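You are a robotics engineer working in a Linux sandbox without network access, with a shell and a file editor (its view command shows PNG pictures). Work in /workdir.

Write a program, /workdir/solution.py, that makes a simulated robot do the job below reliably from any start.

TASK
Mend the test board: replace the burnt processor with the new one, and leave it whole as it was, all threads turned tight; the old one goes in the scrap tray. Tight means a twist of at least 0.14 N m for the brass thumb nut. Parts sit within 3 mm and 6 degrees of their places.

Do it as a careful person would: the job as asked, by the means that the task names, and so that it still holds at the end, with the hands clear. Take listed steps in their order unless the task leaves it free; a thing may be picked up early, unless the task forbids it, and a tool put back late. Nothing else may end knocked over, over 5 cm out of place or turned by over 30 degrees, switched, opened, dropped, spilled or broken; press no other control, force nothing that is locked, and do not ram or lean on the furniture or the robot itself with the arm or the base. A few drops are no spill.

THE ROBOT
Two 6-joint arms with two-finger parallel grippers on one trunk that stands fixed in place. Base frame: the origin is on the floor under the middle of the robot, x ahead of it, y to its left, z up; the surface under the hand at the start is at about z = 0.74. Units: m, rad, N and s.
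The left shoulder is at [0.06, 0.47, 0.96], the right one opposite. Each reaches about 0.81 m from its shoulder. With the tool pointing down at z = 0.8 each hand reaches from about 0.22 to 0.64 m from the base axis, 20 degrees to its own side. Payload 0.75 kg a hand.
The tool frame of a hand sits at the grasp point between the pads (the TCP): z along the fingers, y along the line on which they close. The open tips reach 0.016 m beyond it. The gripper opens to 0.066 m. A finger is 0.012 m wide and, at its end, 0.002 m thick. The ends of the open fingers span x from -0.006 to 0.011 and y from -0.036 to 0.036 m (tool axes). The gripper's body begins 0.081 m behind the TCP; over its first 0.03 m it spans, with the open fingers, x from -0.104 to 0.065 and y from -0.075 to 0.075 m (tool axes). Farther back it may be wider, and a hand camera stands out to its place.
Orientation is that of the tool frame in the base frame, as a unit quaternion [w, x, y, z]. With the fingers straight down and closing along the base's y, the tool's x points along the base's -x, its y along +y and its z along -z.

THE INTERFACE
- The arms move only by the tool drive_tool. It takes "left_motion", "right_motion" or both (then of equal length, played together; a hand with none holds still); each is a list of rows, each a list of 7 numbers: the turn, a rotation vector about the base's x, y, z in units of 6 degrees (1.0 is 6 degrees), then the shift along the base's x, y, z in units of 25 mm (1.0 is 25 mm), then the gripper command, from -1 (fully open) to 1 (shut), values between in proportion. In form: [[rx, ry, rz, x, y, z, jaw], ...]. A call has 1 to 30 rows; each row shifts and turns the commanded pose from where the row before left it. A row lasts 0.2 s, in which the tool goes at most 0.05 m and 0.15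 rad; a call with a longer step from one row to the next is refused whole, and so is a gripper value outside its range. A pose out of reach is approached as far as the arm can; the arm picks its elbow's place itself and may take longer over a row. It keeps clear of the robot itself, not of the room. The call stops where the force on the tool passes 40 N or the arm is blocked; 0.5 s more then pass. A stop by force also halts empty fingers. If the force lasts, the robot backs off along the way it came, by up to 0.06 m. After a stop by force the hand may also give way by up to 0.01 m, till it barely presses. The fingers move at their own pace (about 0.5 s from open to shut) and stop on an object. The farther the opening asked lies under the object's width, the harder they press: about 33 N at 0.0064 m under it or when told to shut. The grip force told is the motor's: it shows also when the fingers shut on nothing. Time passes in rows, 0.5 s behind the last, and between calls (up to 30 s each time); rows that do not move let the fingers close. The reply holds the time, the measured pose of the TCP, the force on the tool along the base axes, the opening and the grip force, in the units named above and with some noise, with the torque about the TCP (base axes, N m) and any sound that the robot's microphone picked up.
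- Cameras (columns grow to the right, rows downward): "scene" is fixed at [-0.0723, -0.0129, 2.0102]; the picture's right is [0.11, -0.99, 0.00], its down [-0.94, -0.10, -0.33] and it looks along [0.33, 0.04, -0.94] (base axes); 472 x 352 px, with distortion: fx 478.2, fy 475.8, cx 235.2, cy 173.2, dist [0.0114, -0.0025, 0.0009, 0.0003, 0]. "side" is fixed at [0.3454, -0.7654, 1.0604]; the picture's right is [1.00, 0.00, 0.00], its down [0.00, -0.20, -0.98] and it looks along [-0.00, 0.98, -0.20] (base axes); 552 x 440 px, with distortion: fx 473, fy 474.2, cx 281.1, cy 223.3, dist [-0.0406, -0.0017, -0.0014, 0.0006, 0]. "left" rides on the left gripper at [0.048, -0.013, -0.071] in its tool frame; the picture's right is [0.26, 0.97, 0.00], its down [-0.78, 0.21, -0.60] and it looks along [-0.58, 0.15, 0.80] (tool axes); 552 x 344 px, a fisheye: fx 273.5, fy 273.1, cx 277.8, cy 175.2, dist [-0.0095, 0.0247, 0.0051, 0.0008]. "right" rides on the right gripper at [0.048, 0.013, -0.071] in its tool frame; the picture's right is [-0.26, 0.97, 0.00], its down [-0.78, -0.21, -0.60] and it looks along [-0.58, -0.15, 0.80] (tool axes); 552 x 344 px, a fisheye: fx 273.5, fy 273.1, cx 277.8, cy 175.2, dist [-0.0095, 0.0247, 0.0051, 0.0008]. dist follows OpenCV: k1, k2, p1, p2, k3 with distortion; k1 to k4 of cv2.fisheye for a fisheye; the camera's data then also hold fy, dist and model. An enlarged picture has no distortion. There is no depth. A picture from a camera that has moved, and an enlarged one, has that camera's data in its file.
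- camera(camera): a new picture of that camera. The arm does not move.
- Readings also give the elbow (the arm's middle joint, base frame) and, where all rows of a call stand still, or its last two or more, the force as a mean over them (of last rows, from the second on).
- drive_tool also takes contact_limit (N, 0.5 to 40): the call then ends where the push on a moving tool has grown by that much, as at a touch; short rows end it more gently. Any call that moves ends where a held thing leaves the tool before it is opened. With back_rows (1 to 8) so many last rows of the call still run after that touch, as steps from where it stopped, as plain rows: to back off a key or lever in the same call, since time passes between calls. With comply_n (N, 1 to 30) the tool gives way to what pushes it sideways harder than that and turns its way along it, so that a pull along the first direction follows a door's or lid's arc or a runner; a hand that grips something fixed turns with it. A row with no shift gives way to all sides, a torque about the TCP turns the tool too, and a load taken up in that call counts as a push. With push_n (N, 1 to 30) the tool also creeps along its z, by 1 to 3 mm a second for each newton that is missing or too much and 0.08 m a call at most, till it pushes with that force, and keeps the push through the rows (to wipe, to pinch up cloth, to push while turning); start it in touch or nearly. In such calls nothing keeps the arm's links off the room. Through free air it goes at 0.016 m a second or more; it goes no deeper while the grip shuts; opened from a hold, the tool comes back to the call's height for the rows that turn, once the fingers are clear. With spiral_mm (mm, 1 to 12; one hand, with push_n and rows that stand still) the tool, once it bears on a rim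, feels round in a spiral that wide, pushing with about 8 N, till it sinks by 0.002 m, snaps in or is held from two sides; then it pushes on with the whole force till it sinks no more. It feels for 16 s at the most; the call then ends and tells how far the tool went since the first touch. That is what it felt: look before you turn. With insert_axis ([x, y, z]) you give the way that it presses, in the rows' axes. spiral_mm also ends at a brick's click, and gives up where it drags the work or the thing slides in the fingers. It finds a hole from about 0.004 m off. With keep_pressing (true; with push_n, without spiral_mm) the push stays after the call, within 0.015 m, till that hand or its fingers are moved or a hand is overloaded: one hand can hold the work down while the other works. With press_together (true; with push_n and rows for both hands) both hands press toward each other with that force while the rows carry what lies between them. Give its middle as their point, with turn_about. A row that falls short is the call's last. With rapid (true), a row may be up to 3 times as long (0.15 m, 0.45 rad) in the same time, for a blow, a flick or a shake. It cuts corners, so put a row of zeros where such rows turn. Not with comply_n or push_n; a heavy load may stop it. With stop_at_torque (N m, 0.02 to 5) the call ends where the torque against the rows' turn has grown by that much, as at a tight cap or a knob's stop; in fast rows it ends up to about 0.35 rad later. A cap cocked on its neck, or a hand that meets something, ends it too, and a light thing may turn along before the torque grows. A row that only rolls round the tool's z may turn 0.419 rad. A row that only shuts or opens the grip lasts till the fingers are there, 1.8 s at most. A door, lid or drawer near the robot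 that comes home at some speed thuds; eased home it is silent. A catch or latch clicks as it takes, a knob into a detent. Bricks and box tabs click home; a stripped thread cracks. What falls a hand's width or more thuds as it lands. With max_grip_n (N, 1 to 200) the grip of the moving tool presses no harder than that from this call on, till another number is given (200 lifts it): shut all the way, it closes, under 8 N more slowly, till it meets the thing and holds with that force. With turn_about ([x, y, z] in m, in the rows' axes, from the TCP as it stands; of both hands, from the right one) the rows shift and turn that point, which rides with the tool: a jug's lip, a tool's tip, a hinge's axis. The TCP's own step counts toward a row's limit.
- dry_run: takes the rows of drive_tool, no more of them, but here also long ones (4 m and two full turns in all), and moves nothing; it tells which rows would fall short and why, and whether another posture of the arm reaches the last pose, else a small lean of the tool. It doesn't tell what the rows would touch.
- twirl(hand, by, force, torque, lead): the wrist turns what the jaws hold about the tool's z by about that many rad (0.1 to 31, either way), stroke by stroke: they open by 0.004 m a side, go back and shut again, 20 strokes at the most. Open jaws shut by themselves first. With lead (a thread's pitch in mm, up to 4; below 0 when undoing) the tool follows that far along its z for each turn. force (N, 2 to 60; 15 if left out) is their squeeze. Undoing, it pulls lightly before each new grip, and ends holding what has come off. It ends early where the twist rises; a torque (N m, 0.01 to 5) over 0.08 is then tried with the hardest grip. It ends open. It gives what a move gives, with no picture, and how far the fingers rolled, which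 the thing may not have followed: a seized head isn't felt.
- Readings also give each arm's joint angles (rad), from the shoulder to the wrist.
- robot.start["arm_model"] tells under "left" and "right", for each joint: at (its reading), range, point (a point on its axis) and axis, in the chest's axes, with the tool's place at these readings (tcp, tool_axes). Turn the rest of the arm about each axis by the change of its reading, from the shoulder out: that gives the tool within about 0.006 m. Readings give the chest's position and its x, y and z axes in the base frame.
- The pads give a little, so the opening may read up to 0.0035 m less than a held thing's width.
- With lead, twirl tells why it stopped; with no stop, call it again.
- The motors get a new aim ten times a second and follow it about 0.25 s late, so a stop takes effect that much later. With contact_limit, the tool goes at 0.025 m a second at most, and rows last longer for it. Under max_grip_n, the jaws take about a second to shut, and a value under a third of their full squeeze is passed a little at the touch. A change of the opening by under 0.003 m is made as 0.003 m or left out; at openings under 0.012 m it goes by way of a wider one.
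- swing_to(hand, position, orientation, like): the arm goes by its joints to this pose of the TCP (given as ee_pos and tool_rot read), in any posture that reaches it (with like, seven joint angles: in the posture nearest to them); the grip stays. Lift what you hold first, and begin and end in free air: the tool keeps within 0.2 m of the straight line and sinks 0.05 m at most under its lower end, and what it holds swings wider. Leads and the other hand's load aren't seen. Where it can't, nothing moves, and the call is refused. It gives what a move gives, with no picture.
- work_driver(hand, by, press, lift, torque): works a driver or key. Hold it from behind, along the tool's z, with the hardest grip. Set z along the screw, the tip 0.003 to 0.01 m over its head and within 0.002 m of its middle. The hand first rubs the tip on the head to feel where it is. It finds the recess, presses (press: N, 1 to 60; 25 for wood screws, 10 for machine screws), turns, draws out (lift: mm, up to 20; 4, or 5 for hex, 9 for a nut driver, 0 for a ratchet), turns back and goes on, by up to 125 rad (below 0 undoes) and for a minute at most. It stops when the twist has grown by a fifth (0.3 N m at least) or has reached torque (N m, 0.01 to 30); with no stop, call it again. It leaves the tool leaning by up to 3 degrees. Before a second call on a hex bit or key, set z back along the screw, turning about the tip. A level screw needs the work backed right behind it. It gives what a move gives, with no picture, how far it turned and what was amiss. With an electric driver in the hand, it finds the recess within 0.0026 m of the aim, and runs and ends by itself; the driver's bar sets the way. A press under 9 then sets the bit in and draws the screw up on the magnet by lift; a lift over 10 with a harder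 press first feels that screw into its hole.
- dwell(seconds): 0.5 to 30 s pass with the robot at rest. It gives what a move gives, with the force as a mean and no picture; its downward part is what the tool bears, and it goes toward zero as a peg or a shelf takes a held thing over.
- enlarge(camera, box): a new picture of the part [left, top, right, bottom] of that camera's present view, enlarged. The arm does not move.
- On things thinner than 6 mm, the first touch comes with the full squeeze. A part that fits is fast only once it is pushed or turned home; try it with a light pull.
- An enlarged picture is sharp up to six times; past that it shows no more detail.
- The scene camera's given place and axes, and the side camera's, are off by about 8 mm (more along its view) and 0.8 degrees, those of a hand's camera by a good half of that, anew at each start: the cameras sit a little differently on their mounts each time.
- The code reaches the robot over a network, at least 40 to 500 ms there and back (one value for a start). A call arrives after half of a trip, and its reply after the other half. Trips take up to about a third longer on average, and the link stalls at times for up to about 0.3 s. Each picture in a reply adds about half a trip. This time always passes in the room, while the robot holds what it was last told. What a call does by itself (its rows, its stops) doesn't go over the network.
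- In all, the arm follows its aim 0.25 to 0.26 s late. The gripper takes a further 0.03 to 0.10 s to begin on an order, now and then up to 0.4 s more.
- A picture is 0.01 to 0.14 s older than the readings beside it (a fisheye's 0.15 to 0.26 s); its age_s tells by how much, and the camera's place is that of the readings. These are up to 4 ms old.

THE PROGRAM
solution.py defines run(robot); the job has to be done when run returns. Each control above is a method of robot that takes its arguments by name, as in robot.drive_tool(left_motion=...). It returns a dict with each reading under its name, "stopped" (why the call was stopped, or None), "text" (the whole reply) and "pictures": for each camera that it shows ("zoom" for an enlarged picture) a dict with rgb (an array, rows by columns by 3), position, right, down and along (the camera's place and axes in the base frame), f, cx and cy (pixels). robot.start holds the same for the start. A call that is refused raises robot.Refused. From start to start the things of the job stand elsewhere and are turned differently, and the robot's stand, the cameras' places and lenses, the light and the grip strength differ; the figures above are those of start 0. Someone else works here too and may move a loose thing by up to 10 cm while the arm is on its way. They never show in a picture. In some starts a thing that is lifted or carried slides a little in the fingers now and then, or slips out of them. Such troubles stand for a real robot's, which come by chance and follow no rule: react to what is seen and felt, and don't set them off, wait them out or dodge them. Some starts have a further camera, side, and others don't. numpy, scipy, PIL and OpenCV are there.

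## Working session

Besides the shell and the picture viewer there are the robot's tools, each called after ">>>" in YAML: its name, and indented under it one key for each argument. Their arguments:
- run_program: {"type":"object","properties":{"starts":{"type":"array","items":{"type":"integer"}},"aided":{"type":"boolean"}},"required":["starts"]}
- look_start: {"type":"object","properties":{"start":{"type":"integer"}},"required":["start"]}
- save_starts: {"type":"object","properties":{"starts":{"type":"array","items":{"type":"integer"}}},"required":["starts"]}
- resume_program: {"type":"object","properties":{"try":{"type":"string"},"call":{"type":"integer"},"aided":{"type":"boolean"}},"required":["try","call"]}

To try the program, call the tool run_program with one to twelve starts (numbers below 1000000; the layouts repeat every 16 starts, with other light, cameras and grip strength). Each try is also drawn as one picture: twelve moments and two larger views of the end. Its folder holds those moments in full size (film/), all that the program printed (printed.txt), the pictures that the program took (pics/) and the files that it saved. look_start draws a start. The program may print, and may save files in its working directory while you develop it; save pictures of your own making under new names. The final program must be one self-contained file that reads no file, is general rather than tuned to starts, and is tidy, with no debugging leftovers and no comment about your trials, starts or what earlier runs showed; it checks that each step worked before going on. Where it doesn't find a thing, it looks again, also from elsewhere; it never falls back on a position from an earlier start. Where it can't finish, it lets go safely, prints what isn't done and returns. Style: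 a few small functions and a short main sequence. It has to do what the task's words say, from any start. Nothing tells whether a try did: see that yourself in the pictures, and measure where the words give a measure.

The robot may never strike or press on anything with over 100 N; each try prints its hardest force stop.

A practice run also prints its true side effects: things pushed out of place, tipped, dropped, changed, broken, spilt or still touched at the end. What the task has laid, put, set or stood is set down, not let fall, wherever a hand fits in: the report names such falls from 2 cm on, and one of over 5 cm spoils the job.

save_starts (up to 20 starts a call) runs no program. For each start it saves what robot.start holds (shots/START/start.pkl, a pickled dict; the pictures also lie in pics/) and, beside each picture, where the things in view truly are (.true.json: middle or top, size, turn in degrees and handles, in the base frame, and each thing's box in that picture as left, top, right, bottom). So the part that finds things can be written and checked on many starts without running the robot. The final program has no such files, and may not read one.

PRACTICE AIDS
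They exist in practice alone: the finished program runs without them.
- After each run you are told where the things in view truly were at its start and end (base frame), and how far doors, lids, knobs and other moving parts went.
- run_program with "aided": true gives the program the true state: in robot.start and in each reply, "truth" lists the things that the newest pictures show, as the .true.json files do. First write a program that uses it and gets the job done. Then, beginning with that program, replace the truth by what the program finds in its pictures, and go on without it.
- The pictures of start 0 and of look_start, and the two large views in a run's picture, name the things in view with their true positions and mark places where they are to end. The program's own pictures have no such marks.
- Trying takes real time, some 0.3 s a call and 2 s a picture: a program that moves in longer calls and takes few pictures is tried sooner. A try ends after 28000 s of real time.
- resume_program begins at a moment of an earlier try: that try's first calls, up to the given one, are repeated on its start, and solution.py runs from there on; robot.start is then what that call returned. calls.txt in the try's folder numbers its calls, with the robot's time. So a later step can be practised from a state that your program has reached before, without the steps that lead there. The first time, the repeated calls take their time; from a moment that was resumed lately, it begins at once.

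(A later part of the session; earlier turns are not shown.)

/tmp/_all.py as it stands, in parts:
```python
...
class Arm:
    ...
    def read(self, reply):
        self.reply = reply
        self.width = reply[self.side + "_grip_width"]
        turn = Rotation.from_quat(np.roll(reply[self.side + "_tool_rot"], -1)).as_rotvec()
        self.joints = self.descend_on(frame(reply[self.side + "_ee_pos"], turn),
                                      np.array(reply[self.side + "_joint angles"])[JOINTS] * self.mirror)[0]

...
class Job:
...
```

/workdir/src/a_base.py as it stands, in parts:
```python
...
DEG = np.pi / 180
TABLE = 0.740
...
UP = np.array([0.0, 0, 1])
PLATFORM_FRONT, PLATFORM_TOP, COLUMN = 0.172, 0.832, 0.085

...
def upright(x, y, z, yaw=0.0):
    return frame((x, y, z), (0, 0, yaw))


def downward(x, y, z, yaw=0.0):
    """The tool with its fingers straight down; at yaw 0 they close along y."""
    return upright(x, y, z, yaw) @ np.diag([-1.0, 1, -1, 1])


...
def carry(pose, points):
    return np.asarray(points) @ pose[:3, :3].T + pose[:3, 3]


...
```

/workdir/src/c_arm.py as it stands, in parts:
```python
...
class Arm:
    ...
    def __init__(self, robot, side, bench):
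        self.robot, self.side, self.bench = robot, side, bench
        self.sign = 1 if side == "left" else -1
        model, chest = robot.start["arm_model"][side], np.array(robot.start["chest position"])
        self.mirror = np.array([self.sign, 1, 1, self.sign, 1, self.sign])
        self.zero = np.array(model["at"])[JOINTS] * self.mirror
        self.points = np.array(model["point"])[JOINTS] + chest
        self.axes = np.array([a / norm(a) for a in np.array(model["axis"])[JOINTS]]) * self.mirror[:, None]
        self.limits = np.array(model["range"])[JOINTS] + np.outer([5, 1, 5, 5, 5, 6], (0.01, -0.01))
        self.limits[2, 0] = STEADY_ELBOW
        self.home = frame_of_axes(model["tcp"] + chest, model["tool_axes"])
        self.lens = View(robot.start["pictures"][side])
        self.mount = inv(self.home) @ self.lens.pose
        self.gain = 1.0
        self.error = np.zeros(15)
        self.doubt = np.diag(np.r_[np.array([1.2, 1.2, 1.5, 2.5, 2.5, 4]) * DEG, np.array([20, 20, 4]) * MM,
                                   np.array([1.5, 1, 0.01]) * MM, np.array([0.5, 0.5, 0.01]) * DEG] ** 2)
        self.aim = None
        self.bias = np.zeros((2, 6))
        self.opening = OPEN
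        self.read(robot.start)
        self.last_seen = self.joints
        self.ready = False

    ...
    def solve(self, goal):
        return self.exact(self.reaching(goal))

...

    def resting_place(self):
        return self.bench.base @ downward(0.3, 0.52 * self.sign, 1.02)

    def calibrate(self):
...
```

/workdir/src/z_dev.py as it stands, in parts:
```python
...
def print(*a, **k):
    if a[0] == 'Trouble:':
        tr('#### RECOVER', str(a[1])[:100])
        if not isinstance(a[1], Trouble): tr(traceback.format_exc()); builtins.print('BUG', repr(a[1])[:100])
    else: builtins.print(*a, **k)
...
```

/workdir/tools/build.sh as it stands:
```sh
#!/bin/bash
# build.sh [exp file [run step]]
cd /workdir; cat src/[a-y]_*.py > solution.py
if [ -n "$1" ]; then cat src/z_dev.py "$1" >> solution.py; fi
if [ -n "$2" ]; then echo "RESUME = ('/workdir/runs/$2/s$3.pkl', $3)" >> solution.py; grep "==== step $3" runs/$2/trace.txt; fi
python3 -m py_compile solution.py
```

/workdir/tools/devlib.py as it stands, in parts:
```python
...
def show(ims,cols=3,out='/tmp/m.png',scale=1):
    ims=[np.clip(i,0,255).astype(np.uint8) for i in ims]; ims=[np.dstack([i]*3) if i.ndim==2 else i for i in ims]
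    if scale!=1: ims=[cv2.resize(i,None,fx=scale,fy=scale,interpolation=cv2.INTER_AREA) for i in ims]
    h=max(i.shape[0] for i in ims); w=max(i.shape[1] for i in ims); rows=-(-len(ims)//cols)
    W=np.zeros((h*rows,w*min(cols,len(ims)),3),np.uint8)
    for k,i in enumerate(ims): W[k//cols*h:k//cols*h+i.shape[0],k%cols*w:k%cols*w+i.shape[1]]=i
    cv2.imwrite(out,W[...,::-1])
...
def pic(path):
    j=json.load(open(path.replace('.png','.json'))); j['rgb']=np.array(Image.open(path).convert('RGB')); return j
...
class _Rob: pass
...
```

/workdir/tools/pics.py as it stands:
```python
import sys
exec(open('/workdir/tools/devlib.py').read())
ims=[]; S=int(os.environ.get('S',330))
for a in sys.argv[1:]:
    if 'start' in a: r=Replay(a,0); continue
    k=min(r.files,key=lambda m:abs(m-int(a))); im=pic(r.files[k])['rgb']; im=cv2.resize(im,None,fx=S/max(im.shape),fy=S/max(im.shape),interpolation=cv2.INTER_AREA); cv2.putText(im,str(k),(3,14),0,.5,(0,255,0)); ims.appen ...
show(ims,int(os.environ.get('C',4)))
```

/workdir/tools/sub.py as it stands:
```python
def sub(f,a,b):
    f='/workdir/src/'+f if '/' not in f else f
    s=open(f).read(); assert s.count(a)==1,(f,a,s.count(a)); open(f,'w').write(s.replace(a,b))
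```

```bash
cd /workdir && python3 - <<'E'
exec(open('tools/devlib.py').read())
ims=[]
for n in (215,231,273,314,286,332):
    im=pic(f'shots/{n}/pics/000_scene.png')['rgb'].copy(); cv2.putText(im,str(n),(3,14),0,.5,(0,255,0)); ims.append(im)
show(ims,3,scale=0.9)
E
```

```text
(no output)
```

View /tmp/m.png

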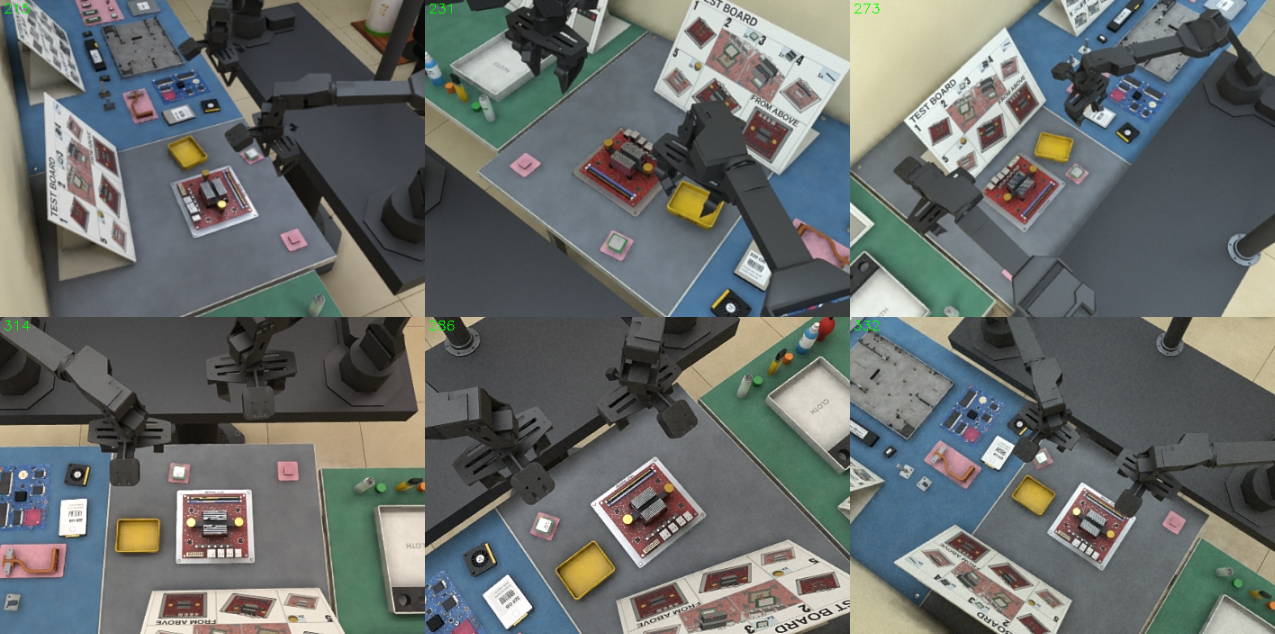

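```bash
cd /workdir && cp -r src bak/src_055 && python3 - <<'E'
exec(open('/workdir/tools/sub.py').read())
sub('c_arm.py','''        self.gain = 1.0
        self.error''','''        self.gain = 1.0
        self.rest = self.out_of_sight(np.array(robot.start["pictures"]["scene"]["position"]))
        self.error''')
sub('c_arm.py','''    def resting_place(self):
        return self.bench.base @ downward(0.3, 0.52 * self.sign, 1.02)
''','''    def out_of_sight(self, camera):
        """A pose in the base frame at which the arm does not hide the bench from the fixed camera."""
        sight = WORKPLACE - camera

        def aside(pose):
            rays = carry(pose, np.outer(np.linspace(0, -0.25, 6), UP)) - camera
            return min(np.min(norm(np.cross(rays, sight), axis=1) / norm(rays, axis=1)), 0.44)

        return max((upright(*self.points[0, :2], 0, bearing * DEG * self.sign) @ downward(0.245, 0, 1.02)
                    for bearing in (12, 35, 60, -75)), key=aside)

    def resting_place(self):
        return self.bench.base @ self.rest
''')
sub('a_base.py','''PLATFORM_FRONT, PLATFORM_TOP, COLUMN''','''WORKPLACE = np.array([0.38, 0.1, TABLE])  # this and the robot's own measures are in the base frame
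PLATFORM_FRONT, PLATFORM_TOP, COLUMN''')
E
python3 - <<'E'
exec(open('/workdir/tools/devlib.py').read())
from collections import Counter
C=Counter()
for n in list(range(200,360))+[135]:
    if n==135:
        st=pickle.load(open('/workdir/shots/215/start.pkl','rb')); st['pictures']['scene']['position']=[0.1967, 0.7567, 1.3855]
    else: st=pickle.load(open(f'/workdir/shots/{n}/start.pkl','rb'))
    r=_Rob(); r.start=st; job=Job(r)
    b=tuple(int(round(np.degrees(np.arctan2(*(h.rest[:2,3]-h.points[0,:2])[::-1]))*h.sign)) for h in job.hands)
    C[b]+=1
    if n in (135,215,231,273): print(n,b,[h.rest[:3,3] for h in job.hands],[h.solve(h.resting_place()) for h in job.hands])
print(C)
E
```

```text
215 (35, 12) [array([0.26, 0.61, 1.02]), array([ 0.3 , -0.52,  1.02])] [array([-0.61, -0.37,  2.08,  0.  ,  1.43, -0.  ]), array([ 0.21, -0.37,  2.08,  0.  ,  1.43,  0.  ])]
231 (12, 12) [array([0.3 , 0.52, 1.02]), array([ 0.3 , -0.52,  1.02])] [array([-0.21, -0.37,  2.08, -0.  ,  1.43, -0.  ]), array([ 0.21, -0.37,  2.08,  0.  ,  1.43,  0.  ])]
273 (35, 12) [array([0.26, 0.61, 1.02]), array([ 0.3 , -0.52,  1.02])] [array([-0.61, -0.37,  2.08, -0.  ,  1.43, -0.  ]), array([ 0.21, -0.37,  2.08,  0.  ,  1.43,  0.  ])]
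135 (60, 12) [array([0.18, 0.68, 1.02]), array([ 0.3 , -0.52,  1.02])] [array([-1.05, -0.37,  2.08,  0.  ,  1.43, -0.  ]), array([ 0.21, -0.37,  2.08,  0.  ,  1.43,  0.  ])]
Counter({(12, 12): 158, (35, 12): 2, (60, 12): 1})
```

```bash
cd /workdir && sed -i 's/for bearing in (12, 35, 60, -75))/for bearing in (12, -80, 50))/' src/c_arm.py && python3 - <<'E'
exec(open('/workdir/tools/devlib.py').read())
from collections import Counter
C=Counter()
for n in list(range(200,360))+[135]:
    if n==135:
        st=pickle.load(open('/workdir/shots/215/start.pkl','rb')); st['pictures']['scene']['position']=[0.1967, 0.7567, 1.3855]
    else: st=pickle.load(open(f'/workdir/shots/{n}/start.pkl','rb'))
    r=_Rob(); r.start=st; job=Job(r)
    b=tuple(int(round(np.degrees(np.arctan2(*(h.rest[:2,3]-h.points[0,:2])[::-1]))*h.sign)) for h in job.hands)
    C[b]+=1
    if n in (135,215,231,273):
        cam=np.array(st['pictures']['scene']['position']); h=job.hands[0]; out=[]
        for bearing in (12,-80,50):
            pose=upright(*h.points[0, :2], 0, bearing * DEG * h.sign) @ downward(0.245, 0, 1.02)
            rays = carry(pose, np.outer(np.linspace(0, -0.25, 6), UP)) - cam
            out.append(np.min(norm(np.cross(rays, WORKPLACE-cam), axis=1) / norm(rays, axis=1)))
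        print(n,b,np.array(out))
print(C)
E
cat exp/full.py; cat src/z_dev.py; cat tools/e.sh tools/s.sh tools/t.sh
```

```text
215 (50, 12) [0.39 0.4  0.6 ]
231 (12, 12) [0.49 0.37 0.58]
273 (50, 12) [0.41 0.22 0.6 ]
135 (-80, 12) [0.1  0.35 0.1 ]
Counter({(12, 12): 158, (50, 12): 2, (-80, 12): 1})
RESUME = None
def experiment(robot):
    job, first = (load_state(RESUME[0]), RESUME[1]) if RESUME else (Job(robot), 0)
    for k, (_, step) in list(enumerate(job.steps()))[first:]:
        if k: save_state(job, k)
        tr(f'==== step {k}')
        if not job.persist(step): return print('FAILED at', k)
    print('DONE')


# ======== DEV ONLY
import pickle, time, traceback, functools
np.set_printoptions(precision=1, suppress=True, linewidth=200)
LOG = []; TR = open('trace.txt', 'w'); VIEWS = []; R = [None]
def tr(*a): print(f'{R[0].n:4d}', *a, file=TR, flush=True)
class Spy:
    def __init__(s, robot):
        s._r = robot; s.start = robot.start; s.Refused = robot.Refused; s.n = 0; s.truth = {}; R[0] = s; s.note(robot.start)
    def note(s, r):
        for i, t in enumerate(r.get('truth') or []):
            if 'centre' in t: s.truth.setdefault(t['name'], []); s.truth[t['name']] = [u for u in r['truth'] if u['name'] == t['name']]
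    def __getattr__(s, name):
        def call(**kw):
            r = getattr(s._r, name)(**kw); s.n += 1; s.note(r)
            extra = [f'{k}={v}' for k, v in r.items() if k not in ('text', 'truth', 'pictures', 'time', 'taken', 'stopped') and not k.startswith(('left_', 'right_', 'chest', 'left joints', 'right joints')) and 'times' not in k and not k.startswith(('stops so', 'stopped in'))]
            if r.get('stopped') or extra: tr(f'   !! [{name}] {str(r.get("stopped"))[:90]}', *extra)
            LOG.append((s.n, name, kw, {k: v for k, v in r.items() if k != 'pictures'}))
            return r
        return call
def pp(p): return f'{(p[:3,3]-(0,0,TABLE))/MM} y{yaw_of(p)/DEG:.1f} t{tilt_of(p)/DEG:.1f}'
def true_of(name):
    T = R[0].truth; key = {'left nut': 'brass thumb nut', 'right nut': 'brass thumb nut', 'finned block': 'finned aluminium block', 'clamp bar': 'black clamp bar'}.get(name, name)
    if key not in T or not ORIGIN: return ''
    return ' T:' + ' '.join(f"({(t['centre'][0]-ORIGIN[0])/MM:.0f},{(t['centre'][1]-ORIGIN[1])/MM:.0f},{(t['foot_top_z'][0]-TABLE)/MM:.0f} y{t['yaw']+90:.0f} t{t['tilt']})" for t in T[key])
ORIGIN = []
def wrap(cls, name, after):
    f = getattr(cls, name)
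    @functools.wraps(f)
    def g(self, *a, **k):
        try: r = f(self, *a, **k)
        except Trouble as t: tr(f'   xx {name}: {t}'); raise
        txt = after(self, r, *a, **k)
        if txt: tr(f'{name}:', txt)
        return r
    setattr(cls, name, g)
def st(h): return f'{h.side[0]} {pp(h.pose())} F{np.array(h.reply[h.side + "_force"])} w{h.width/MM:.1f} g{h.reply[h.side + "_grasp_force"]}'
def _fit(s, r, view, pose, *a):
    VIEWS.append(dict(n=R[0].n, name=s.name, view={**view.__dict__, 'rgb': view.rgb.clip(0, 255).astype(np.uint8)}, guess=pose, args=a, pose=r[0], match=r[1]))
wrap(Part, 'fit', _fit)
def _best(s, r, part, guesses, *a):
    L = [e for e in VIEWS if e['n'] == R[0].n]; e = [e for e in L if e['pose'] is r][0]
    VIEWS[-len(L):] = [dict(e, guess=guesses[0])]
    return f"{part.name} {pp(r)} d{gap(r, guesses[0])[3:]/MM} m{e['match']:.2f} of {len(L)}" + true_of(part.name)
_best_fit = Hand.best_fit
def best_fit(s, part, guesses, *a):
    try: r = _best_fit(s, part, guesses, *a)
    except Trouble: tr('fit: FAIL', _best(s, max((e for e in VIEWS if e['n'] == R[0].n), key=lambda e: e['match'])['pose'], part, guesses)); raise
    tr('fit:', _best(s, r, part, guesses)); return r
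Hand.best_fit = best_fit
wrap(Arm, 'locate', lambda s, r: None if r else 'FAILED')
_trim = Arm.trim
def trim(s, goal, *a):
    n = R[0].n; g = s.pose(s.solve(goal)); _trim(s, goal, *a)
    if R[0].n - n > 6: tr(f'trim: {R[0].n - n} calls, miss {gap(s.pose(), g)[3:]/MM}')
Arm.trim = trim
wrap(Arm, 'calibrate', lambda s, r: f'{s.side} {s.error[:6]/DEG} {s.error[6:12]/MM}')
wrap(Arm, 'roll', lambda s, r, *a, **k: f'q{s.joints[5]:.2f} lag {(s.joints[5]-s.aim[5])*1000:.0f} T{s.reply[s.side + "_torque"][2]} z{(s.pose()[2,3]-TABLE)/MM:.1f} w{s.width/MM:.1f}' if s.opening == 0 else None)
wrap(Hand, 'lower', lambda s, r, goal, *a: st(s) + f' off {gap(s.pose(), goal)[3:]/MM}')
wrap(Arm, 'drive', lambda s, r, *a, **k: SINK and SINK.append((s.pose()[:3, 3] - at_height(SINK[0], s.pose()[2, 3], WAY[0])[:3, 3] * (1, 1, 0) - SINK[0][:3, 3] * (0, 0, 1)) / MM)); WAY = [UP]
SINK = []; _sink = Arm.sink
def sink(s, goal, *a):
    WAY[0] = a[0] if a else UP; SINK[:] = [goal]; _sink(s, goal, *a); tr('sink:', *[f'{p[0]:.1f},{p[1]:.1f},{p[2]:.1f}' for p in SINK[1:]], f'F{s.reply[s.side + "_force"][2]}'); SINK[:] = []
Arm.sink = sink
wrap(Hand, 'close_on', lambda s, r, *a: st(s))
wrap(Hand, 'comes_off', lambda s, r, n: f'{r} ' + st(s))
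wrap(Hand, 'check_hold', lambda s, r: f'{s.hold[:3,3]/MM} tilt {s.hold[:2,2]/DEG}')
wrap(Bar, 'slide', lambda s, r, v, p: f'{r/MM:.1f} at {pp(p)}' + true_of('clamp bar'))
wrap(Job, 'find', lambda s, r, p, *a: f'{p.name} {pp(p.pose)}' + true_of(p.name))
wrap(Job, 'set_aside', lambda s, r, p, *a: f'{p.name} {pp(r)}')
wrap(Job, 'turning_place', lambda s, r, *a: f'{r[0].side} {pp(r[1])}')
wrap(Hand, 'regrip', lambda s, r, n, a: f'z{(n.pose[2,3]-TABLE)/MM:.2f}')
def save_state(job, k):
    import copy
    def strip(o): return {k: v for k, v in o.__dict__.items() if k != 'robot'}
    class P(pickle.Pickler):
        def persistent_id(s, o): return 'robot' if o is R[0] else None
        def reducer_override(s, o):
            if type(o).__name__ in CLASSES: return (dict, ((('__c', type(o).__name__),),), None, None, iter(o.__dict__.items()))
            return NotImplemented
    P(open(f's{k}.pkl', 'wb')).dump(dict(job=job, origin=list(ORIGIN), n=R[0].n))
CLASSES = ('Job', 'Hand', 'Bench', 'View', 'Nut', 'Block', 'Chip', 'Tray', 'Bar')
def load_state(path):
    class U(pickle.Unpickler):
        def persistent_load(s, i): return R[0]
    d = U(open(path, 'rb')).load(); made = {}
    def build(o):
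        if isinstance(o, list): return [build(v) for v in o]
        if isinstance(o, dict) and '__c' in o:
            if id(o) not in made:
                c = globals()[o['__c']]; made[id(o)] = x = c.__new__(c); x.__dict__.update({k: build(v) for k, v in o.items() if k != '__c'})
            return made[id(o)]
        return o
    ORIGIN[:] = d['origin']; R[0].n = d['n']; job = build(d['job']); fresh = Job.__new__(Job); job.robot = R[0]
    for h in job.hands:
        if not hasattr(h, 'mirror'): h.mirror = m = np.array([h.sign, 1, 1, h.sign, 1, h.sign]); h.zero = h.zero * m; h.axes = h.axes * m[:, None]; h.joints = h.joints * m; h.aim = h.aim * m; h.last_seen = h.last_seen * m; h.error[:6] *= m
    job.bench.parts = [*job.nuts, job.block, job.burnt, job.fresh, job.tray]
    for p in job.bench.parts: p.misses = Counter()
    if not hasattr(job, 'bar'): job.bar = Bar('clamp bar', SEAT @ SLOT); job.spare = None
    return job
def side_look(bench, p, half=0.05, start=0):
    v = View(pickle.load(open('/workdir/shots/%d/start.pkl' % start, 'rb'))['pictures']['side']); v.pose = bench.base @ v.pose
    R[0].enlarge(camera='side', box=v.box_round(np.array(p) + cuboid(2*half, 0, -half*.8, half*.8)))
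import builtins
def print(*a, **k):
    if a[0] == 'Trouble:':
        tr('#### RECOVER', str(a[1])[:100])
        if not isinstance(a[1], Trouble): tr(traceback.format_exc()); builtins.print('BUG', repr(a[1])[:100])
    else: builtins.print(*a, **k)
real_run = run
def run(robot):
    robot = Spy(robot)
    if 'finned aluminium block' in robot.truth and robot.start['time'] < 1: ORIGIN[:] = robot.truth['finned aluminium block'][0]['centre']
    try: experiment(robot)
    except Exception as e: tr(traceback.format_exc()); print('FAILED', repr(e)[:200])
    finally: pickle.dump(LOG, open('log.pkl', 'wb')); pickle.dump(VIEWS, open('views.pkl', 'wb'))
#!/bin/bash
# e.sh run: drops and troubles
for r in /workdir/runs/$1*; do echo "== ${r##*/}"; grep "====\|####" $r/trace.txt | sed 's/#### //; s/RECOVER/!/; s/processor//; s/  */ /g; s/==== step/s/; s/\[ /[/; s/\.[0-9]*//g; s/DROP/D/; s/the //g' | grep -v "! test drop" | cut -c1-${2:-130} | awk '/ s [0-9]+$/{s=$3; next} {k=$0; sub(/^ *[0-9]+ /,"",k); if (k==last) {printf "+"; next}; last=k; printf "\ns%s%s", s, $0}'; echo; done
#!/bin/bash
# s.sh run: steps and troubles of each start
for r in /workdir/runs/$1*; do echo "== ${r##*/}"; grep "====\|RECOVER" $r/trace.txt | cut -c1-75 | tr '\n' ';' | sed 's/==== step/s/g; s/#### RECOVER/!/g; s/  */ /g'; echo; done
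#!/bin/bash
# t.sh run [from step] [to step] [hide pattern]: trace without rolls
cat /workdir/runs/$1*/trace.txt | grep -v '^ *File\|^    [a-z~^]\|^      [ a-z~^]' | awk -v a=${2:-0} -v b=${3:-99} '/==== step/{k=$4} k>=a && k<b' | grep -v "${4:-roll:}"
```

```bash
cd /workdir && tools/build.sh exp/full.py
```

```text
(no output)
```

>>> run_program:
  starts: [135,215,231,273,314,332]
  aided: true

```text
start 135: the program ran to its end; ended at 1436 s after 952 calls; force stops 0; side effects: none; picture: runs/064_start135/film.png
truly, at the start (base frame, m): new processor middle [0.284, 0.05, 0.755], turned -80.0 degrees; finned aluminium block middle [0.462, 0.162, 0.78], turned -90.0 degrees; black clamp bar middle [0.462, 0.162, 0.773], turned -90.0 degrees; brass thumb nut middle [0.462, 0.222, 0.788], turned -90.0 degrees; brass thumb nut middle [0.462, 0.102, 0.788], turned -90.0 degrees; rig scrap top [0.471, -0.03, 0.744], turned -80.0 degrees; pink chip rest middle [0.284, 0.05, 0.746], turned -80.0 degrees; scrap tray middle [0.471, -0.03, 0.751], turned -80.0 degrees; black blower middle [0.317, -0.215, 0.745], turned -98.0 degrees; disk caddy middle [0.437, -0.213, 0.745], turned -87.0 degrees; pink chip rest middle [0.312, 0.367, 0.746], turned -90.0 degrees; copper heat pipe middle [0.547, -0.308, 0.753], turned -90.0 degrees; blue main board middle [0.377, -0.36, 0.748], turned -88.0 degrees; pink cooler rest middle [0.547, -0.31, 0.748], turned -90.0 degrees; swab tube middle [0.365, 0.557, 0.781], turned -90.0 degrees
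truly, at the end (base frame, m): new processor middle [0.284, 0.05, 0.755], turned -80.0 degrees; finned aluminium block middle [0.462, 0.162, 0.78], turned -90.0 degrees; black clamp bar middle [0.462, 0.162, 0.773], turned -90.0 degrees; brass thumb nut middle [0.462, 0.222, 0.788], turned -90.0 degrees; brass thumb nut middle [0.462, 0.102, 0.788], turned -90.0 degrees; rig scrap top [0.471, -0.03, 0.744], turned -80.0 degrees; disk caddy middle [0.437, -0.213, 0.745], turned -87.0 degrees; copper heat pipe middle [0.547, -0.308, 0.753], turned -90.0 degrees; pink cooler rest middle [0.547, -0.31, 0.748], turned -90.0 degrees; black blower middle [0.317, -0.215, 0.745], turned -98.0 degrees; blue main board middle [0.377, -0.36, 0.748], turned -88.0 degrees; scrap tray middle [0.471, -0.03, 0.751], turned -80.0 degrees; left lid hinge middle [0.647, -0.345, 0.766], turned -95.0 degrees; right lid hinge middle [0.647, -0.415, 0.766], turned -85.0 degrees; pink chip rest middle [0.312, 0.367, 0.746], turned -90.0 degrees; pink chip rest middle [0.284, 0.05, 0.746], turned -80.0 degrees
FAILED at 1

start 215: the program ran to its end; ended at 2276 s after 1080 calls; force stops 0; side effects: none; picture: runs/064_start215/film.png
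truly, at the start (base frame, m): new processor middle [0.284, 0.05, 0.755], turned -80.0 degrees; finned aluminium block middle [0.462, 0.162, 0.78], turned -90.0 degrees; black clamp bar middle [0.462, 0.162, 0.773], turned -90.0 degrees; brass thumb nut middle [0.462, 0.222, 0.788], turned -90.0 degrees; brass thumb nut middle [0.462, 0.102, 0.788], turned -90.0 degrees; rig scrap top [0.471, -0.03, 0.744], turned -80.0 degrees; pink chip rest middle [0.312, 0.367, 0.746], turned -90.0 degrees; scrap tray middle [0.471, -0.03, 0.751], turned -80.0 degrees; pink chip rest middle [0.284, 0.05, 0.746], turned -80.0 degrees; black blower middle [0.317, -0.215, 0.745], turned -98.0 degrees; disk caddy middle [0.437, -0.213, 0.745], turned -87.0 degrees; swab tube middle [0.365, 0.557, 0.781], turned -90.0 degrees; copper heat pipe middle [0.547, -0.308, 0.753], turned -90.0 degrees; blue main board middle [0.377, -0.36, 0.748], turned -88.0 degrees; green swab lid middle [0.365, 0.613, 0.748], turned -90.0 degrees; pink cooler rest middle [0.547, -0.31, 0.748], turned -90.0 degrees
truly, at the end (base frame, m): new processor middle [0.284, 0.05, 0.755], turned -80.0 degrees; finned aluminium block middle [0.462, 0.162, 0.78], turned -90.0 degrees; black clamp bar middle [0.462, 0.162, 0.773], turned -90.0 degrees; brass thumb nut middle [0.462, 0.222, 0.788], turned -90.0 degrees; brass thumb nut middle [0.462, 0.102, 0.788], turned -90.0 degrees; rig scrap top [0.471, -0.03, 0.744], turned -80.0 degrees; scrap tray middle [0.471, -0.03, 0.751], turned -80.0 degrees; pink chip rest middle [0.284, 0.05, 0.746], turned -80.0 degrees; pink chip rest middle [0.312, 0.367, 0.746], turned -90.0 degrees; test board leaflet middle [0.794, 0.056, 0.873], turned -97.0 degrees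; blue main board middle [0.377, -0.36, 0.748], turned -88.0 degrees; disk caddy middle [0.437, -0.213, 0.745], turned -87.0 degrees; black blower middle [0.317, -0.215, 0.745], turned -98.0 degrees; copper heat pipe middle [0.547, -0.308, 0.753], turned -90.0 degrees; pink cooler rest middle [0.547, -0.31, 0.748], turned -90.0 degrees
FAILED at 1

start 231: the program ran to its end; ended at 972 s after 582 calls; force stops 8, the hardest at 40 N; side effects: none; picture: runs/064_start231/film.png
truly, at the start (base frame, m): new processor middle [0.284, 0.05, 0.755], turned -80.0 degrees; finned aluminium block middle [0.462, 0.162, 0.78], turned -90.0 degrees; black clamp bar middle [0.462, 0.162, 0.773], turned -90.0 degrees; brass thumb nut middle [0.462, 0.222, 0.788], turned -90.0 degrees; brass thumb nut middle [0.462, 0.102, 0.788], turned -90.0 degrees; rig scrap top [0.471, -0.03, 0.744], turned -80.0 degrees; scrap tray middle [0.471, -0.03, 0.751], turned -80.0 degrees; pink chip rest middle [0.284, 0.05, 0.746], turned -80.0 degrees; black blower middle [0.317, -0.215, 0.745], turned -98.0 degrees; disk caddy middle [0.437, -0.213, 0.745], turned -87.0 degrees; copper heat pipe middle [0.547, -0.308, 0.753], turned -90.0 degrees; pink chip rest middle [0.312, 0.367, 0.746], turned -90.0 degrees; blue main board middle [0.377, -0.36, 0.748], turned -88.0 degrees; pink cooler rest middle [0.547, -0.31, 0.748], turned -90.0 degrees; swab tube middle [0.365, 0.557, 0.781], turned -90.0 degrees
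truly, at the end (base frame, m): new processor middle [0.284, 0.05, 0.755], turned -80.0 degrees; finned aluminium block middle [0.462, 0.162, 0.78], turned -90.0 degrees; black clamp bar middle [0.462, 0.162, 0.773], turned -90.0 degrees; brass thumb nut middle [0.462, 0.222, 0.788], turned -96.0 degrees; brass thumb nut middle [0.462, 0.102, 0.788], turned -46.0 degrees; rig scrap top [0.471, -0.03, 0.744], turned -80.0 degrees; scrap tray middle [0.471, -0.03, 0.751], turned -80.0 degrees; pink chip rest middle [0.284, 0.05, 0.746], turned -80.0 degrees; pink chip rest middle [0.312, 0.367, 0.746], turned -90.0 degrees; disk caddy middle [0.437, -0.213, 0.745], turned -87.0 degrees; blue main board middle [0.377, -0.36, 0.748], turned -88.0 degrees; test board leaflet middle [0.794, 0.055, 0.873], turned -97.0 degrees; black blower middle [0.317, -0.215, 0.745], turned -98.0 degrees; copper heat pipe middle [0.547, -0.308, 0.753], turned -90.0 degrees; pink cooler rest middle [0.547, -0.31, 0.748], turned -90.0 degrees; right lid hinge middle [0.647, -0.415, 0.766], turned -85.0 degrees
FAILED at 1

start 273: the program ran to its end; ended at 1378 s after 1066 calls; force stops 0; side effects: none; picture: runs/064_start273/film.png
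truly, at the start (base frame, m): new processor middle [0.31, 0.062, 0.755], turned -91.0 degrees; finned aluminium block middle [0.412, 0.212, 0.78], turned -90.0 degrees; black clamp bar middle [0.412, 0.212, 0.773], turned -90.0 degrees; brass thumb nut middle [0.412, 0.272, 0.788], turned -90.0 degrees; brass thumb nut middle [0.412, 0.152, 0.788], turned -90.0 degrees; rig scrap top [0.424, 0.036, 0.744], turned 24.0 degrees; pink chip rest middle [0.31, 0.062, 0.746], turned -91.0 degrees; scrap tray middle [0.424, 0.036, 0.751], turned 24.0 degrees; disk caddy middle [0.387, -0.163, 0.745], turned -87.0 degrees; black blower middle [0.267, -0.165, 0.745], turned -98.0 degrees; copper heat pipe middle [0.497, -0.258, 0.753], turned -90.0 degrees; swab tube middle [0.315, 0.607, 0.781], turned -90.0 degrees; test board leaflet middle [0.655, 0.116, 0.873], turned -88.0 degrees; pink chip rest middle [0.262, 0.417, 0.746], turned -90.0 degrees; pink cooler rest middle [0.497, -0.26, 0.748], turned -90.0 degrees; blue main board middle [0.327, -0.31, 0.748], turned -88.0 degrees
truly, at the end (base frame, m): new processor middle [0.412, 0.212, 0.761], turned -89.0 degrees; finned aluminium block middle [0.412, 0.212, 0.78], turned -90.0 degrees; black clamp bar middle [0.413, 0.211, 0.773], turned -90.0 degrees; brass thumb nut middle [0.412, 0.272, 0.788], turned -29.0 degrees; brass thumb nut middle [0.412, 0.152, 0.788], turned 96.0 degrees; burnt processor middle [0.419, 0.042, 0.746], turned -66.0 degrees; rig scrap top [0.424, 0.036, 0.744], turned 24.0 degrees; swab tube middle [0.315, 0.607, 0.781], turned -90.0 degrees; yellow dusting brush middle [0.315, 0.72, 0.785], turned -90.0 degrees; green swab lid middle [0.315, 0.663, 0.748], turned -90.0 degrees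; orange spray cap middle [0.315, 0.775, 0.752], turned -90.0 degrees; blue spray bottle middle [0.315, 0.835, 0.793], turned -90.0 degrees; blue main board middle [0.327, -0.31, 0.748], turned -88.0 degrees; pink chip rest middle [0.262, 0.417, 0.746], turned -90.0 degrees; right lid hinge middle [0.597, -0.365, 0.766], turned -85.0 degrees; pink cooler rest middle [0.497, -0.26, 0.748], turned -90.0 degrees
DONE

start 314: the program ran to its end; ended at 1476 s after 1090 calls; force stops 0; side effects: none; picture: runs/064_start314/film.png
truly, at the start (base frame, m): new processor middle [0.315, -0.034, 0.755], turned -96.0 degrees; finned aluminium block middle [0.462, 0.062, 0.78], turned -90.0 degrees; black clamp bar middle [0.462, 0.062, 0.773], turned -90.0 degrees; brass thumb nut middle [0.462, 0.122, 0.788], turned -90.0 degrees; brass thumb nut middle [0.462, 0.002, 0.788], turned -90.0 degrees; rig scrap top [0.487, -0.138, 0.744], turned -90.0 degrees; pink chip rest middle [0.315, -0.034, 0.746], turned -96.0 degrees; scrap tray middle [0.487, -0.138, 0.751], turned -90.0 degrees; black blower middle [0.317, -0.315, 0.745], turned -98.0 degrees; disk caddy middle [0.437, -0.313, 0.745], turned -87.0 degrees; pink chip rest middle [0.312, 0.267, 0.746], turned -90.0 degrees; copper heat pipe middle [0.547, -0.408, 0.753], turned -90.0 degrees; blue main board middle [0.377, -0.46, 0.748], turned -88.0 degrees
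truly, at the end (base frame, m): new processor middle [0.462, 0.062, 0.761], turned -90.0 degrees; finned aluminium block middle [0.462, 0.062, 0.78], turned -90.0 degrees; black clamp bar middle [0.462, 0.061, 0.774], turned -90.0 degrees; brass thumb nut middle [0.462, 0.122, 0.789], turned -178.0 degrees; brass thumb nut middle [0.257, -0.002, 0.75], turned 81.0 degrees; burnt processor middle [0.475, -0.146, 0.746], turned -90.0 degrees; rig scrap top [0.487, -0.138, 0.744], turned -90.0 degrees; scrap tray middle [0.487, -0.138, 0.751], turned -90.0 degrees; disk caddy middle [0.437, -0.313, 0.745], turned -87.0 degrees; pink chip rest middle [0.315, -0.034, 0.746], turned -96.0 degrees; black blower middle [0.317, -0.315, 0.745], turned -98.0 degrees; swab tube middle [0.365, 0.457, 0.781], turned -90.0 degrees; yellow dusting brush middle [0.365, 0.57, 0.785], turned -90.0 degrees; copper heat pipe middle [0.547, -0.408, 0.753], turned -90.0 degrees; green swab lid middle [0.365, 0.513, 0.748], turned -90.0 degrees; pink cooler rest middle [0.547, -0.41, 0.748], turned -90.0 degrees
FAILED at 8

start 332: the program ran to its end; ended at 1650 s after 1268 calls; force stops 1, the hardest at 40 N; side effects: none; picture: runs/064_start332/film.png
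truly, at the start (base frame, m): new processor middle [0.323, -0.138, 0.755], turned -119.0 degrees; finned aluminium block middle [0.412, 0.112, 0.78], turned -90.0 degrees; black clamp bar middle [0.412, 0.112, 0.773], turned -90.0 degrees; brass thumb nut middle [0.412, 0.172, 0.788], turned -90.0 degrees; brass thumb nut middle [0.412, 0.052, 0.788], turned -90.0 degrees; rig scrap top [0.437, -0.088, 0.744], turned -90.0 degrees; pink chip rest middle [0.323, -0.138, 0.746], turned -119.0 degrees; scrap tray middle [0.437, -0.088, 0.751], turned -90.0 degrees; disk caddy middle [0.387, -0.263, 0.745], turned -87.0 degrees; black blower middle [0.267, -0.265, 0.745], turned -98.0 degrees; pink chip rest middle [0.262, 0.317, 0.746], turned -90.0 degrees; copper heat pipe middle [0.497, -0.358, 0.753], turned -90.0 degrees; pink cooler rest middle [0.497, -0.36, 0.748], turned -90.0 degrees; blue main board middle [0.327, -0.41, 0.748], turned -88.0 degrees
truly, at the end (base frame, m): new processor middle [0.412, 0.112, 0.761], turned -90.0 degrees; finned aluminium block middle [0.412, 0.112, 0.78], turned -90.0 degrees; black clamp bar middle [0.413, 0.112, 0.774], turned -90.0 degrees; brass thumb nut middle [0.412, 0.172, 0.789], turned 43.0 degrees; brass thumb nut middle [0.412, 0.052, 0.788], turned -76.0 degrees; burnt processor middle [0.431, -0.081, 0.746], turned -88.0 degrees; rig scrap top [0.436, -0.087, 0.744], turned -90.0 degrees; swab tube middle [0.315, 0.507, 0.781], turned -90.0 degrees; yellow dusting brush middle [0.315, 0.62, 0.785], turned -90.0 degrees; green swab lid middle [0.315, 0.563, 0.748], turned -90.0 degrees; blue main board middle [0.327, -0.41, 0.748], turned -88.0 degrees; orange spray cap middle [0.315, 0.675, 0.752],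 turned -90.0 degrees; blue spray bottle middle [0.315, 0.735, 0.793], turned -90.0 degrees; pink chip rest middle [0.262, 0.317, 0.746], turned -90.0 degrees; pink cooler rest middle [0.497, -0.36, 0.748], turned -90.0 degrees; black blower middle [0.267, -0.265, 0.745], turned -98.0 degrees
DONE
```

```bash
cd /workdir && ls -d runs/06* runs/05[5-9]* | tr '\n' ' '; tools/e.sh 064; for s in 135 215 231; do echo "-- $s"; tools/t.sh 064_start$s 0 2 | head -14 | cut -c1-170; done
```

```text
runs/055_start129 runs/055_start130 runs/055_start131 runs/055_start134 runs/055_start135 runs/055_start136 runs/055_start138 runs/055_start141 runs/064_start135 runs/064_start215 runs/064_start231 runs/064_start273 runs/064_start314 runs/064_start332 == 064_start135

s1 166 ! left nut is nowhere to be seen+++++++++
== 064_start215

s1 163 ! left nut is not at its last place
s1 277 ! left nut is nowhere to be seen+++
s1 634 ! left nut is not at its last place++++
== 064_start231

s1 177 ! stopped in row 4 (left hand): force on tool passed its limit at 40 N (readings are from +
s1 249 ! left nut is nowhere to be seen+
s1 439 ! stopped in row 4 (left hand): force on tool passed its limit at 40 N (readings are from ++
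s1 448 ! stopped in row 3 (left hand): force on tool passed its limit at 40 N (readings are from 
s1 450 ! stopped in row 3 (left hand): held thing left tool; commanded pose is now measured o
s1 582 ! stopped in row 6 (left hand): force on tool passed its limit at 40 N (readings are from 
== 064_start273

== 064_start314

s8 806 ! right nut is not at its last place+++++++++
== 064_start332

s8 857 ! stopped in row 6 (left hand): force on tool passed its limit at 40 N (readings are from 
s8 859 ! stopped in row 5 (left hand): held thing left tool; commanded pose is now measured o
-- 135
   0 ==== step 0
  11 find: new processor [-173.7 -125.2    0. ] y10.1 t0.0 T:(-178,-112,13 y10 t0)
  11 find: new processor [-173.7 -125.2    0. ] y10.1 t0.0 T:(-178,-112,13 y10 t0)
  40 calibrate: right [ 0.6 -0.6  0.1 -3.6  1.9 -0.4] [ 5.5 -9.   0.8  0.1  0.2 -0. ]
  62 find: scrap tray [   9.2 -192.1    0. ] y-80.4 t0.0 T:(9,-192,0 y10 t0)
  62 find: scrap tray [   9.2 -192.1    0. ] y-80.4 t0.0 T:(9,-192,0 y10 t0)
  84 calibrate: left [-0.2 -0.2  0.1 -0.5  1.8 -0.5] [ 0.6 -7.1  0.8  0.6  0.1 -0. ]
  87 set_aside: finned block [-160.    40.5    0. ] y-0.0 t0.0
  87 ==== step 1
 166    xx find: the left nut is nowhere to be seen
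 166    xx find: the left nut is nowhere to be seen
 166 #### RECOVER the left nut is nowhere to be seen
 230    xx find: the left nut is nowhere to be seen
 230 #### RECOVER the left nut is nowhere to be seen
-- 215
   0 ==== step 0
  11 find: new processor [-183.1 -121.4    0. ] y9.9 t0.0 T:(-178,-112,13 y10 t0)
  11 find: new processor [-183.1 -121.4    0. ] y9.9 t0.0 T:(-178,-112,13 y10 t0)
  14 find: scrap tray [   9.4 -192.6    0. ] y-80.5 t0.0 T:(9,-192,0 y10 t0)
  14 find: scrap tray [   9.4 -192.6    0. ] y-80.5 t0.0 T:(9,-192,0 y10 t0)
  34 calibrate: left [ 0.1  0.  -0.1 -0.7  1.6 -0.1] [ 13.5 -11.9   0.7   0.1   0.3  -0. ]
  37 set_aside: finned block [-161.5   40.5    0. ] y-0.0 t0.0
  37 ==== step 1
  75 calibrate: right [ 0.6 -0.4 -0.  -3.7  1.8 -0.2] [ 8.2 -4.9  1.  -0.7  0.5 -0. ]
  92 locate: FAILED
 138 locate: FAILED
 144 find: left nut [ -3.2 -81.9  10.8] y80.0 t90.0 T:(0,60,38 y0 t0) (0,-60,38 y0 t0)
 144 find: left nut [ -3.2 -81.9  10.8] y80.0 t90.0 T:(0,60,38 y0 t0) (0,-60,38 y0 t0)
 148 set_aside: left nut [-40. 135.   0.] y-0.0 t0.0
-- 231
   0 ==== step 0
  11 find: new processor [-173.7 -108.     0. ] y10.5 t0.0 T:(-178,-112,13 y10 t0)
  11 find: new processor [-173.7 -108.     0. ] y10.5 t0.0 T:(-178,-112,13 y10 t0)
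  14 find: scrap tray [   8.5 -191.7    0. ] y-80.5 t0.0 T:(9,-192,0 y10 t0)
  14 find: scrap tray [   8.5 -191.7    0. ] y-80.5 t0.0 T:(9,-192,0 y10 t0)
  34 calibrate: left [ 0.1 -0.   0.1 -0.9  1.5 -0.2] [-5.7 -1.9  0.5  0.1  0.4 -0. ]
  37 set_aside: finned block [-160.    40.5    0. ] y-0.0 t0.0
  37 ==== step 1
  73 calibrate: right [ 0.3 -0.4  0.  -3.4  1.5 -0.5] [ 6.7 -4.2  0.6 -0.2  0.1 -0. ]
 137 find: left nut [-7.  68.5  0. ] y80.0 t0.0 T:(0,60,38 y0 t0) (0,-60,38 y0 t0)
 137 find: left nut [-7.  68.5  0. ] y80.0 t0.0 T:(0,60,38 y0 t0) (0,-60,38 y0 t0)
 140 set_aside: left nut [-40.  136.5   0. ] y-0.0 t0.0
 146 fit: left nut [ 0.3 59.9 38.4] y79.9 t0.2 d[-10.1  10.5  38.4] m0.92 of 1 T:(0,60,38 y0 t0) (0,-60,38 y0 t0)
 156 fit: left nut [-0.1 60.1 38.9] y79.5 t0.2 d[-0.4  0.2  0.5] m0.97 of 1 T:(0,60,38 y0 t0) (0,-60,38 y0 t0)
```

```bash
cd /workdir && S=400 C=3 python3 tools/pics.py 064_start135 88 12 064_start215 38 064_start231 38 064_start135 13 14
```

```text
(no output)
```

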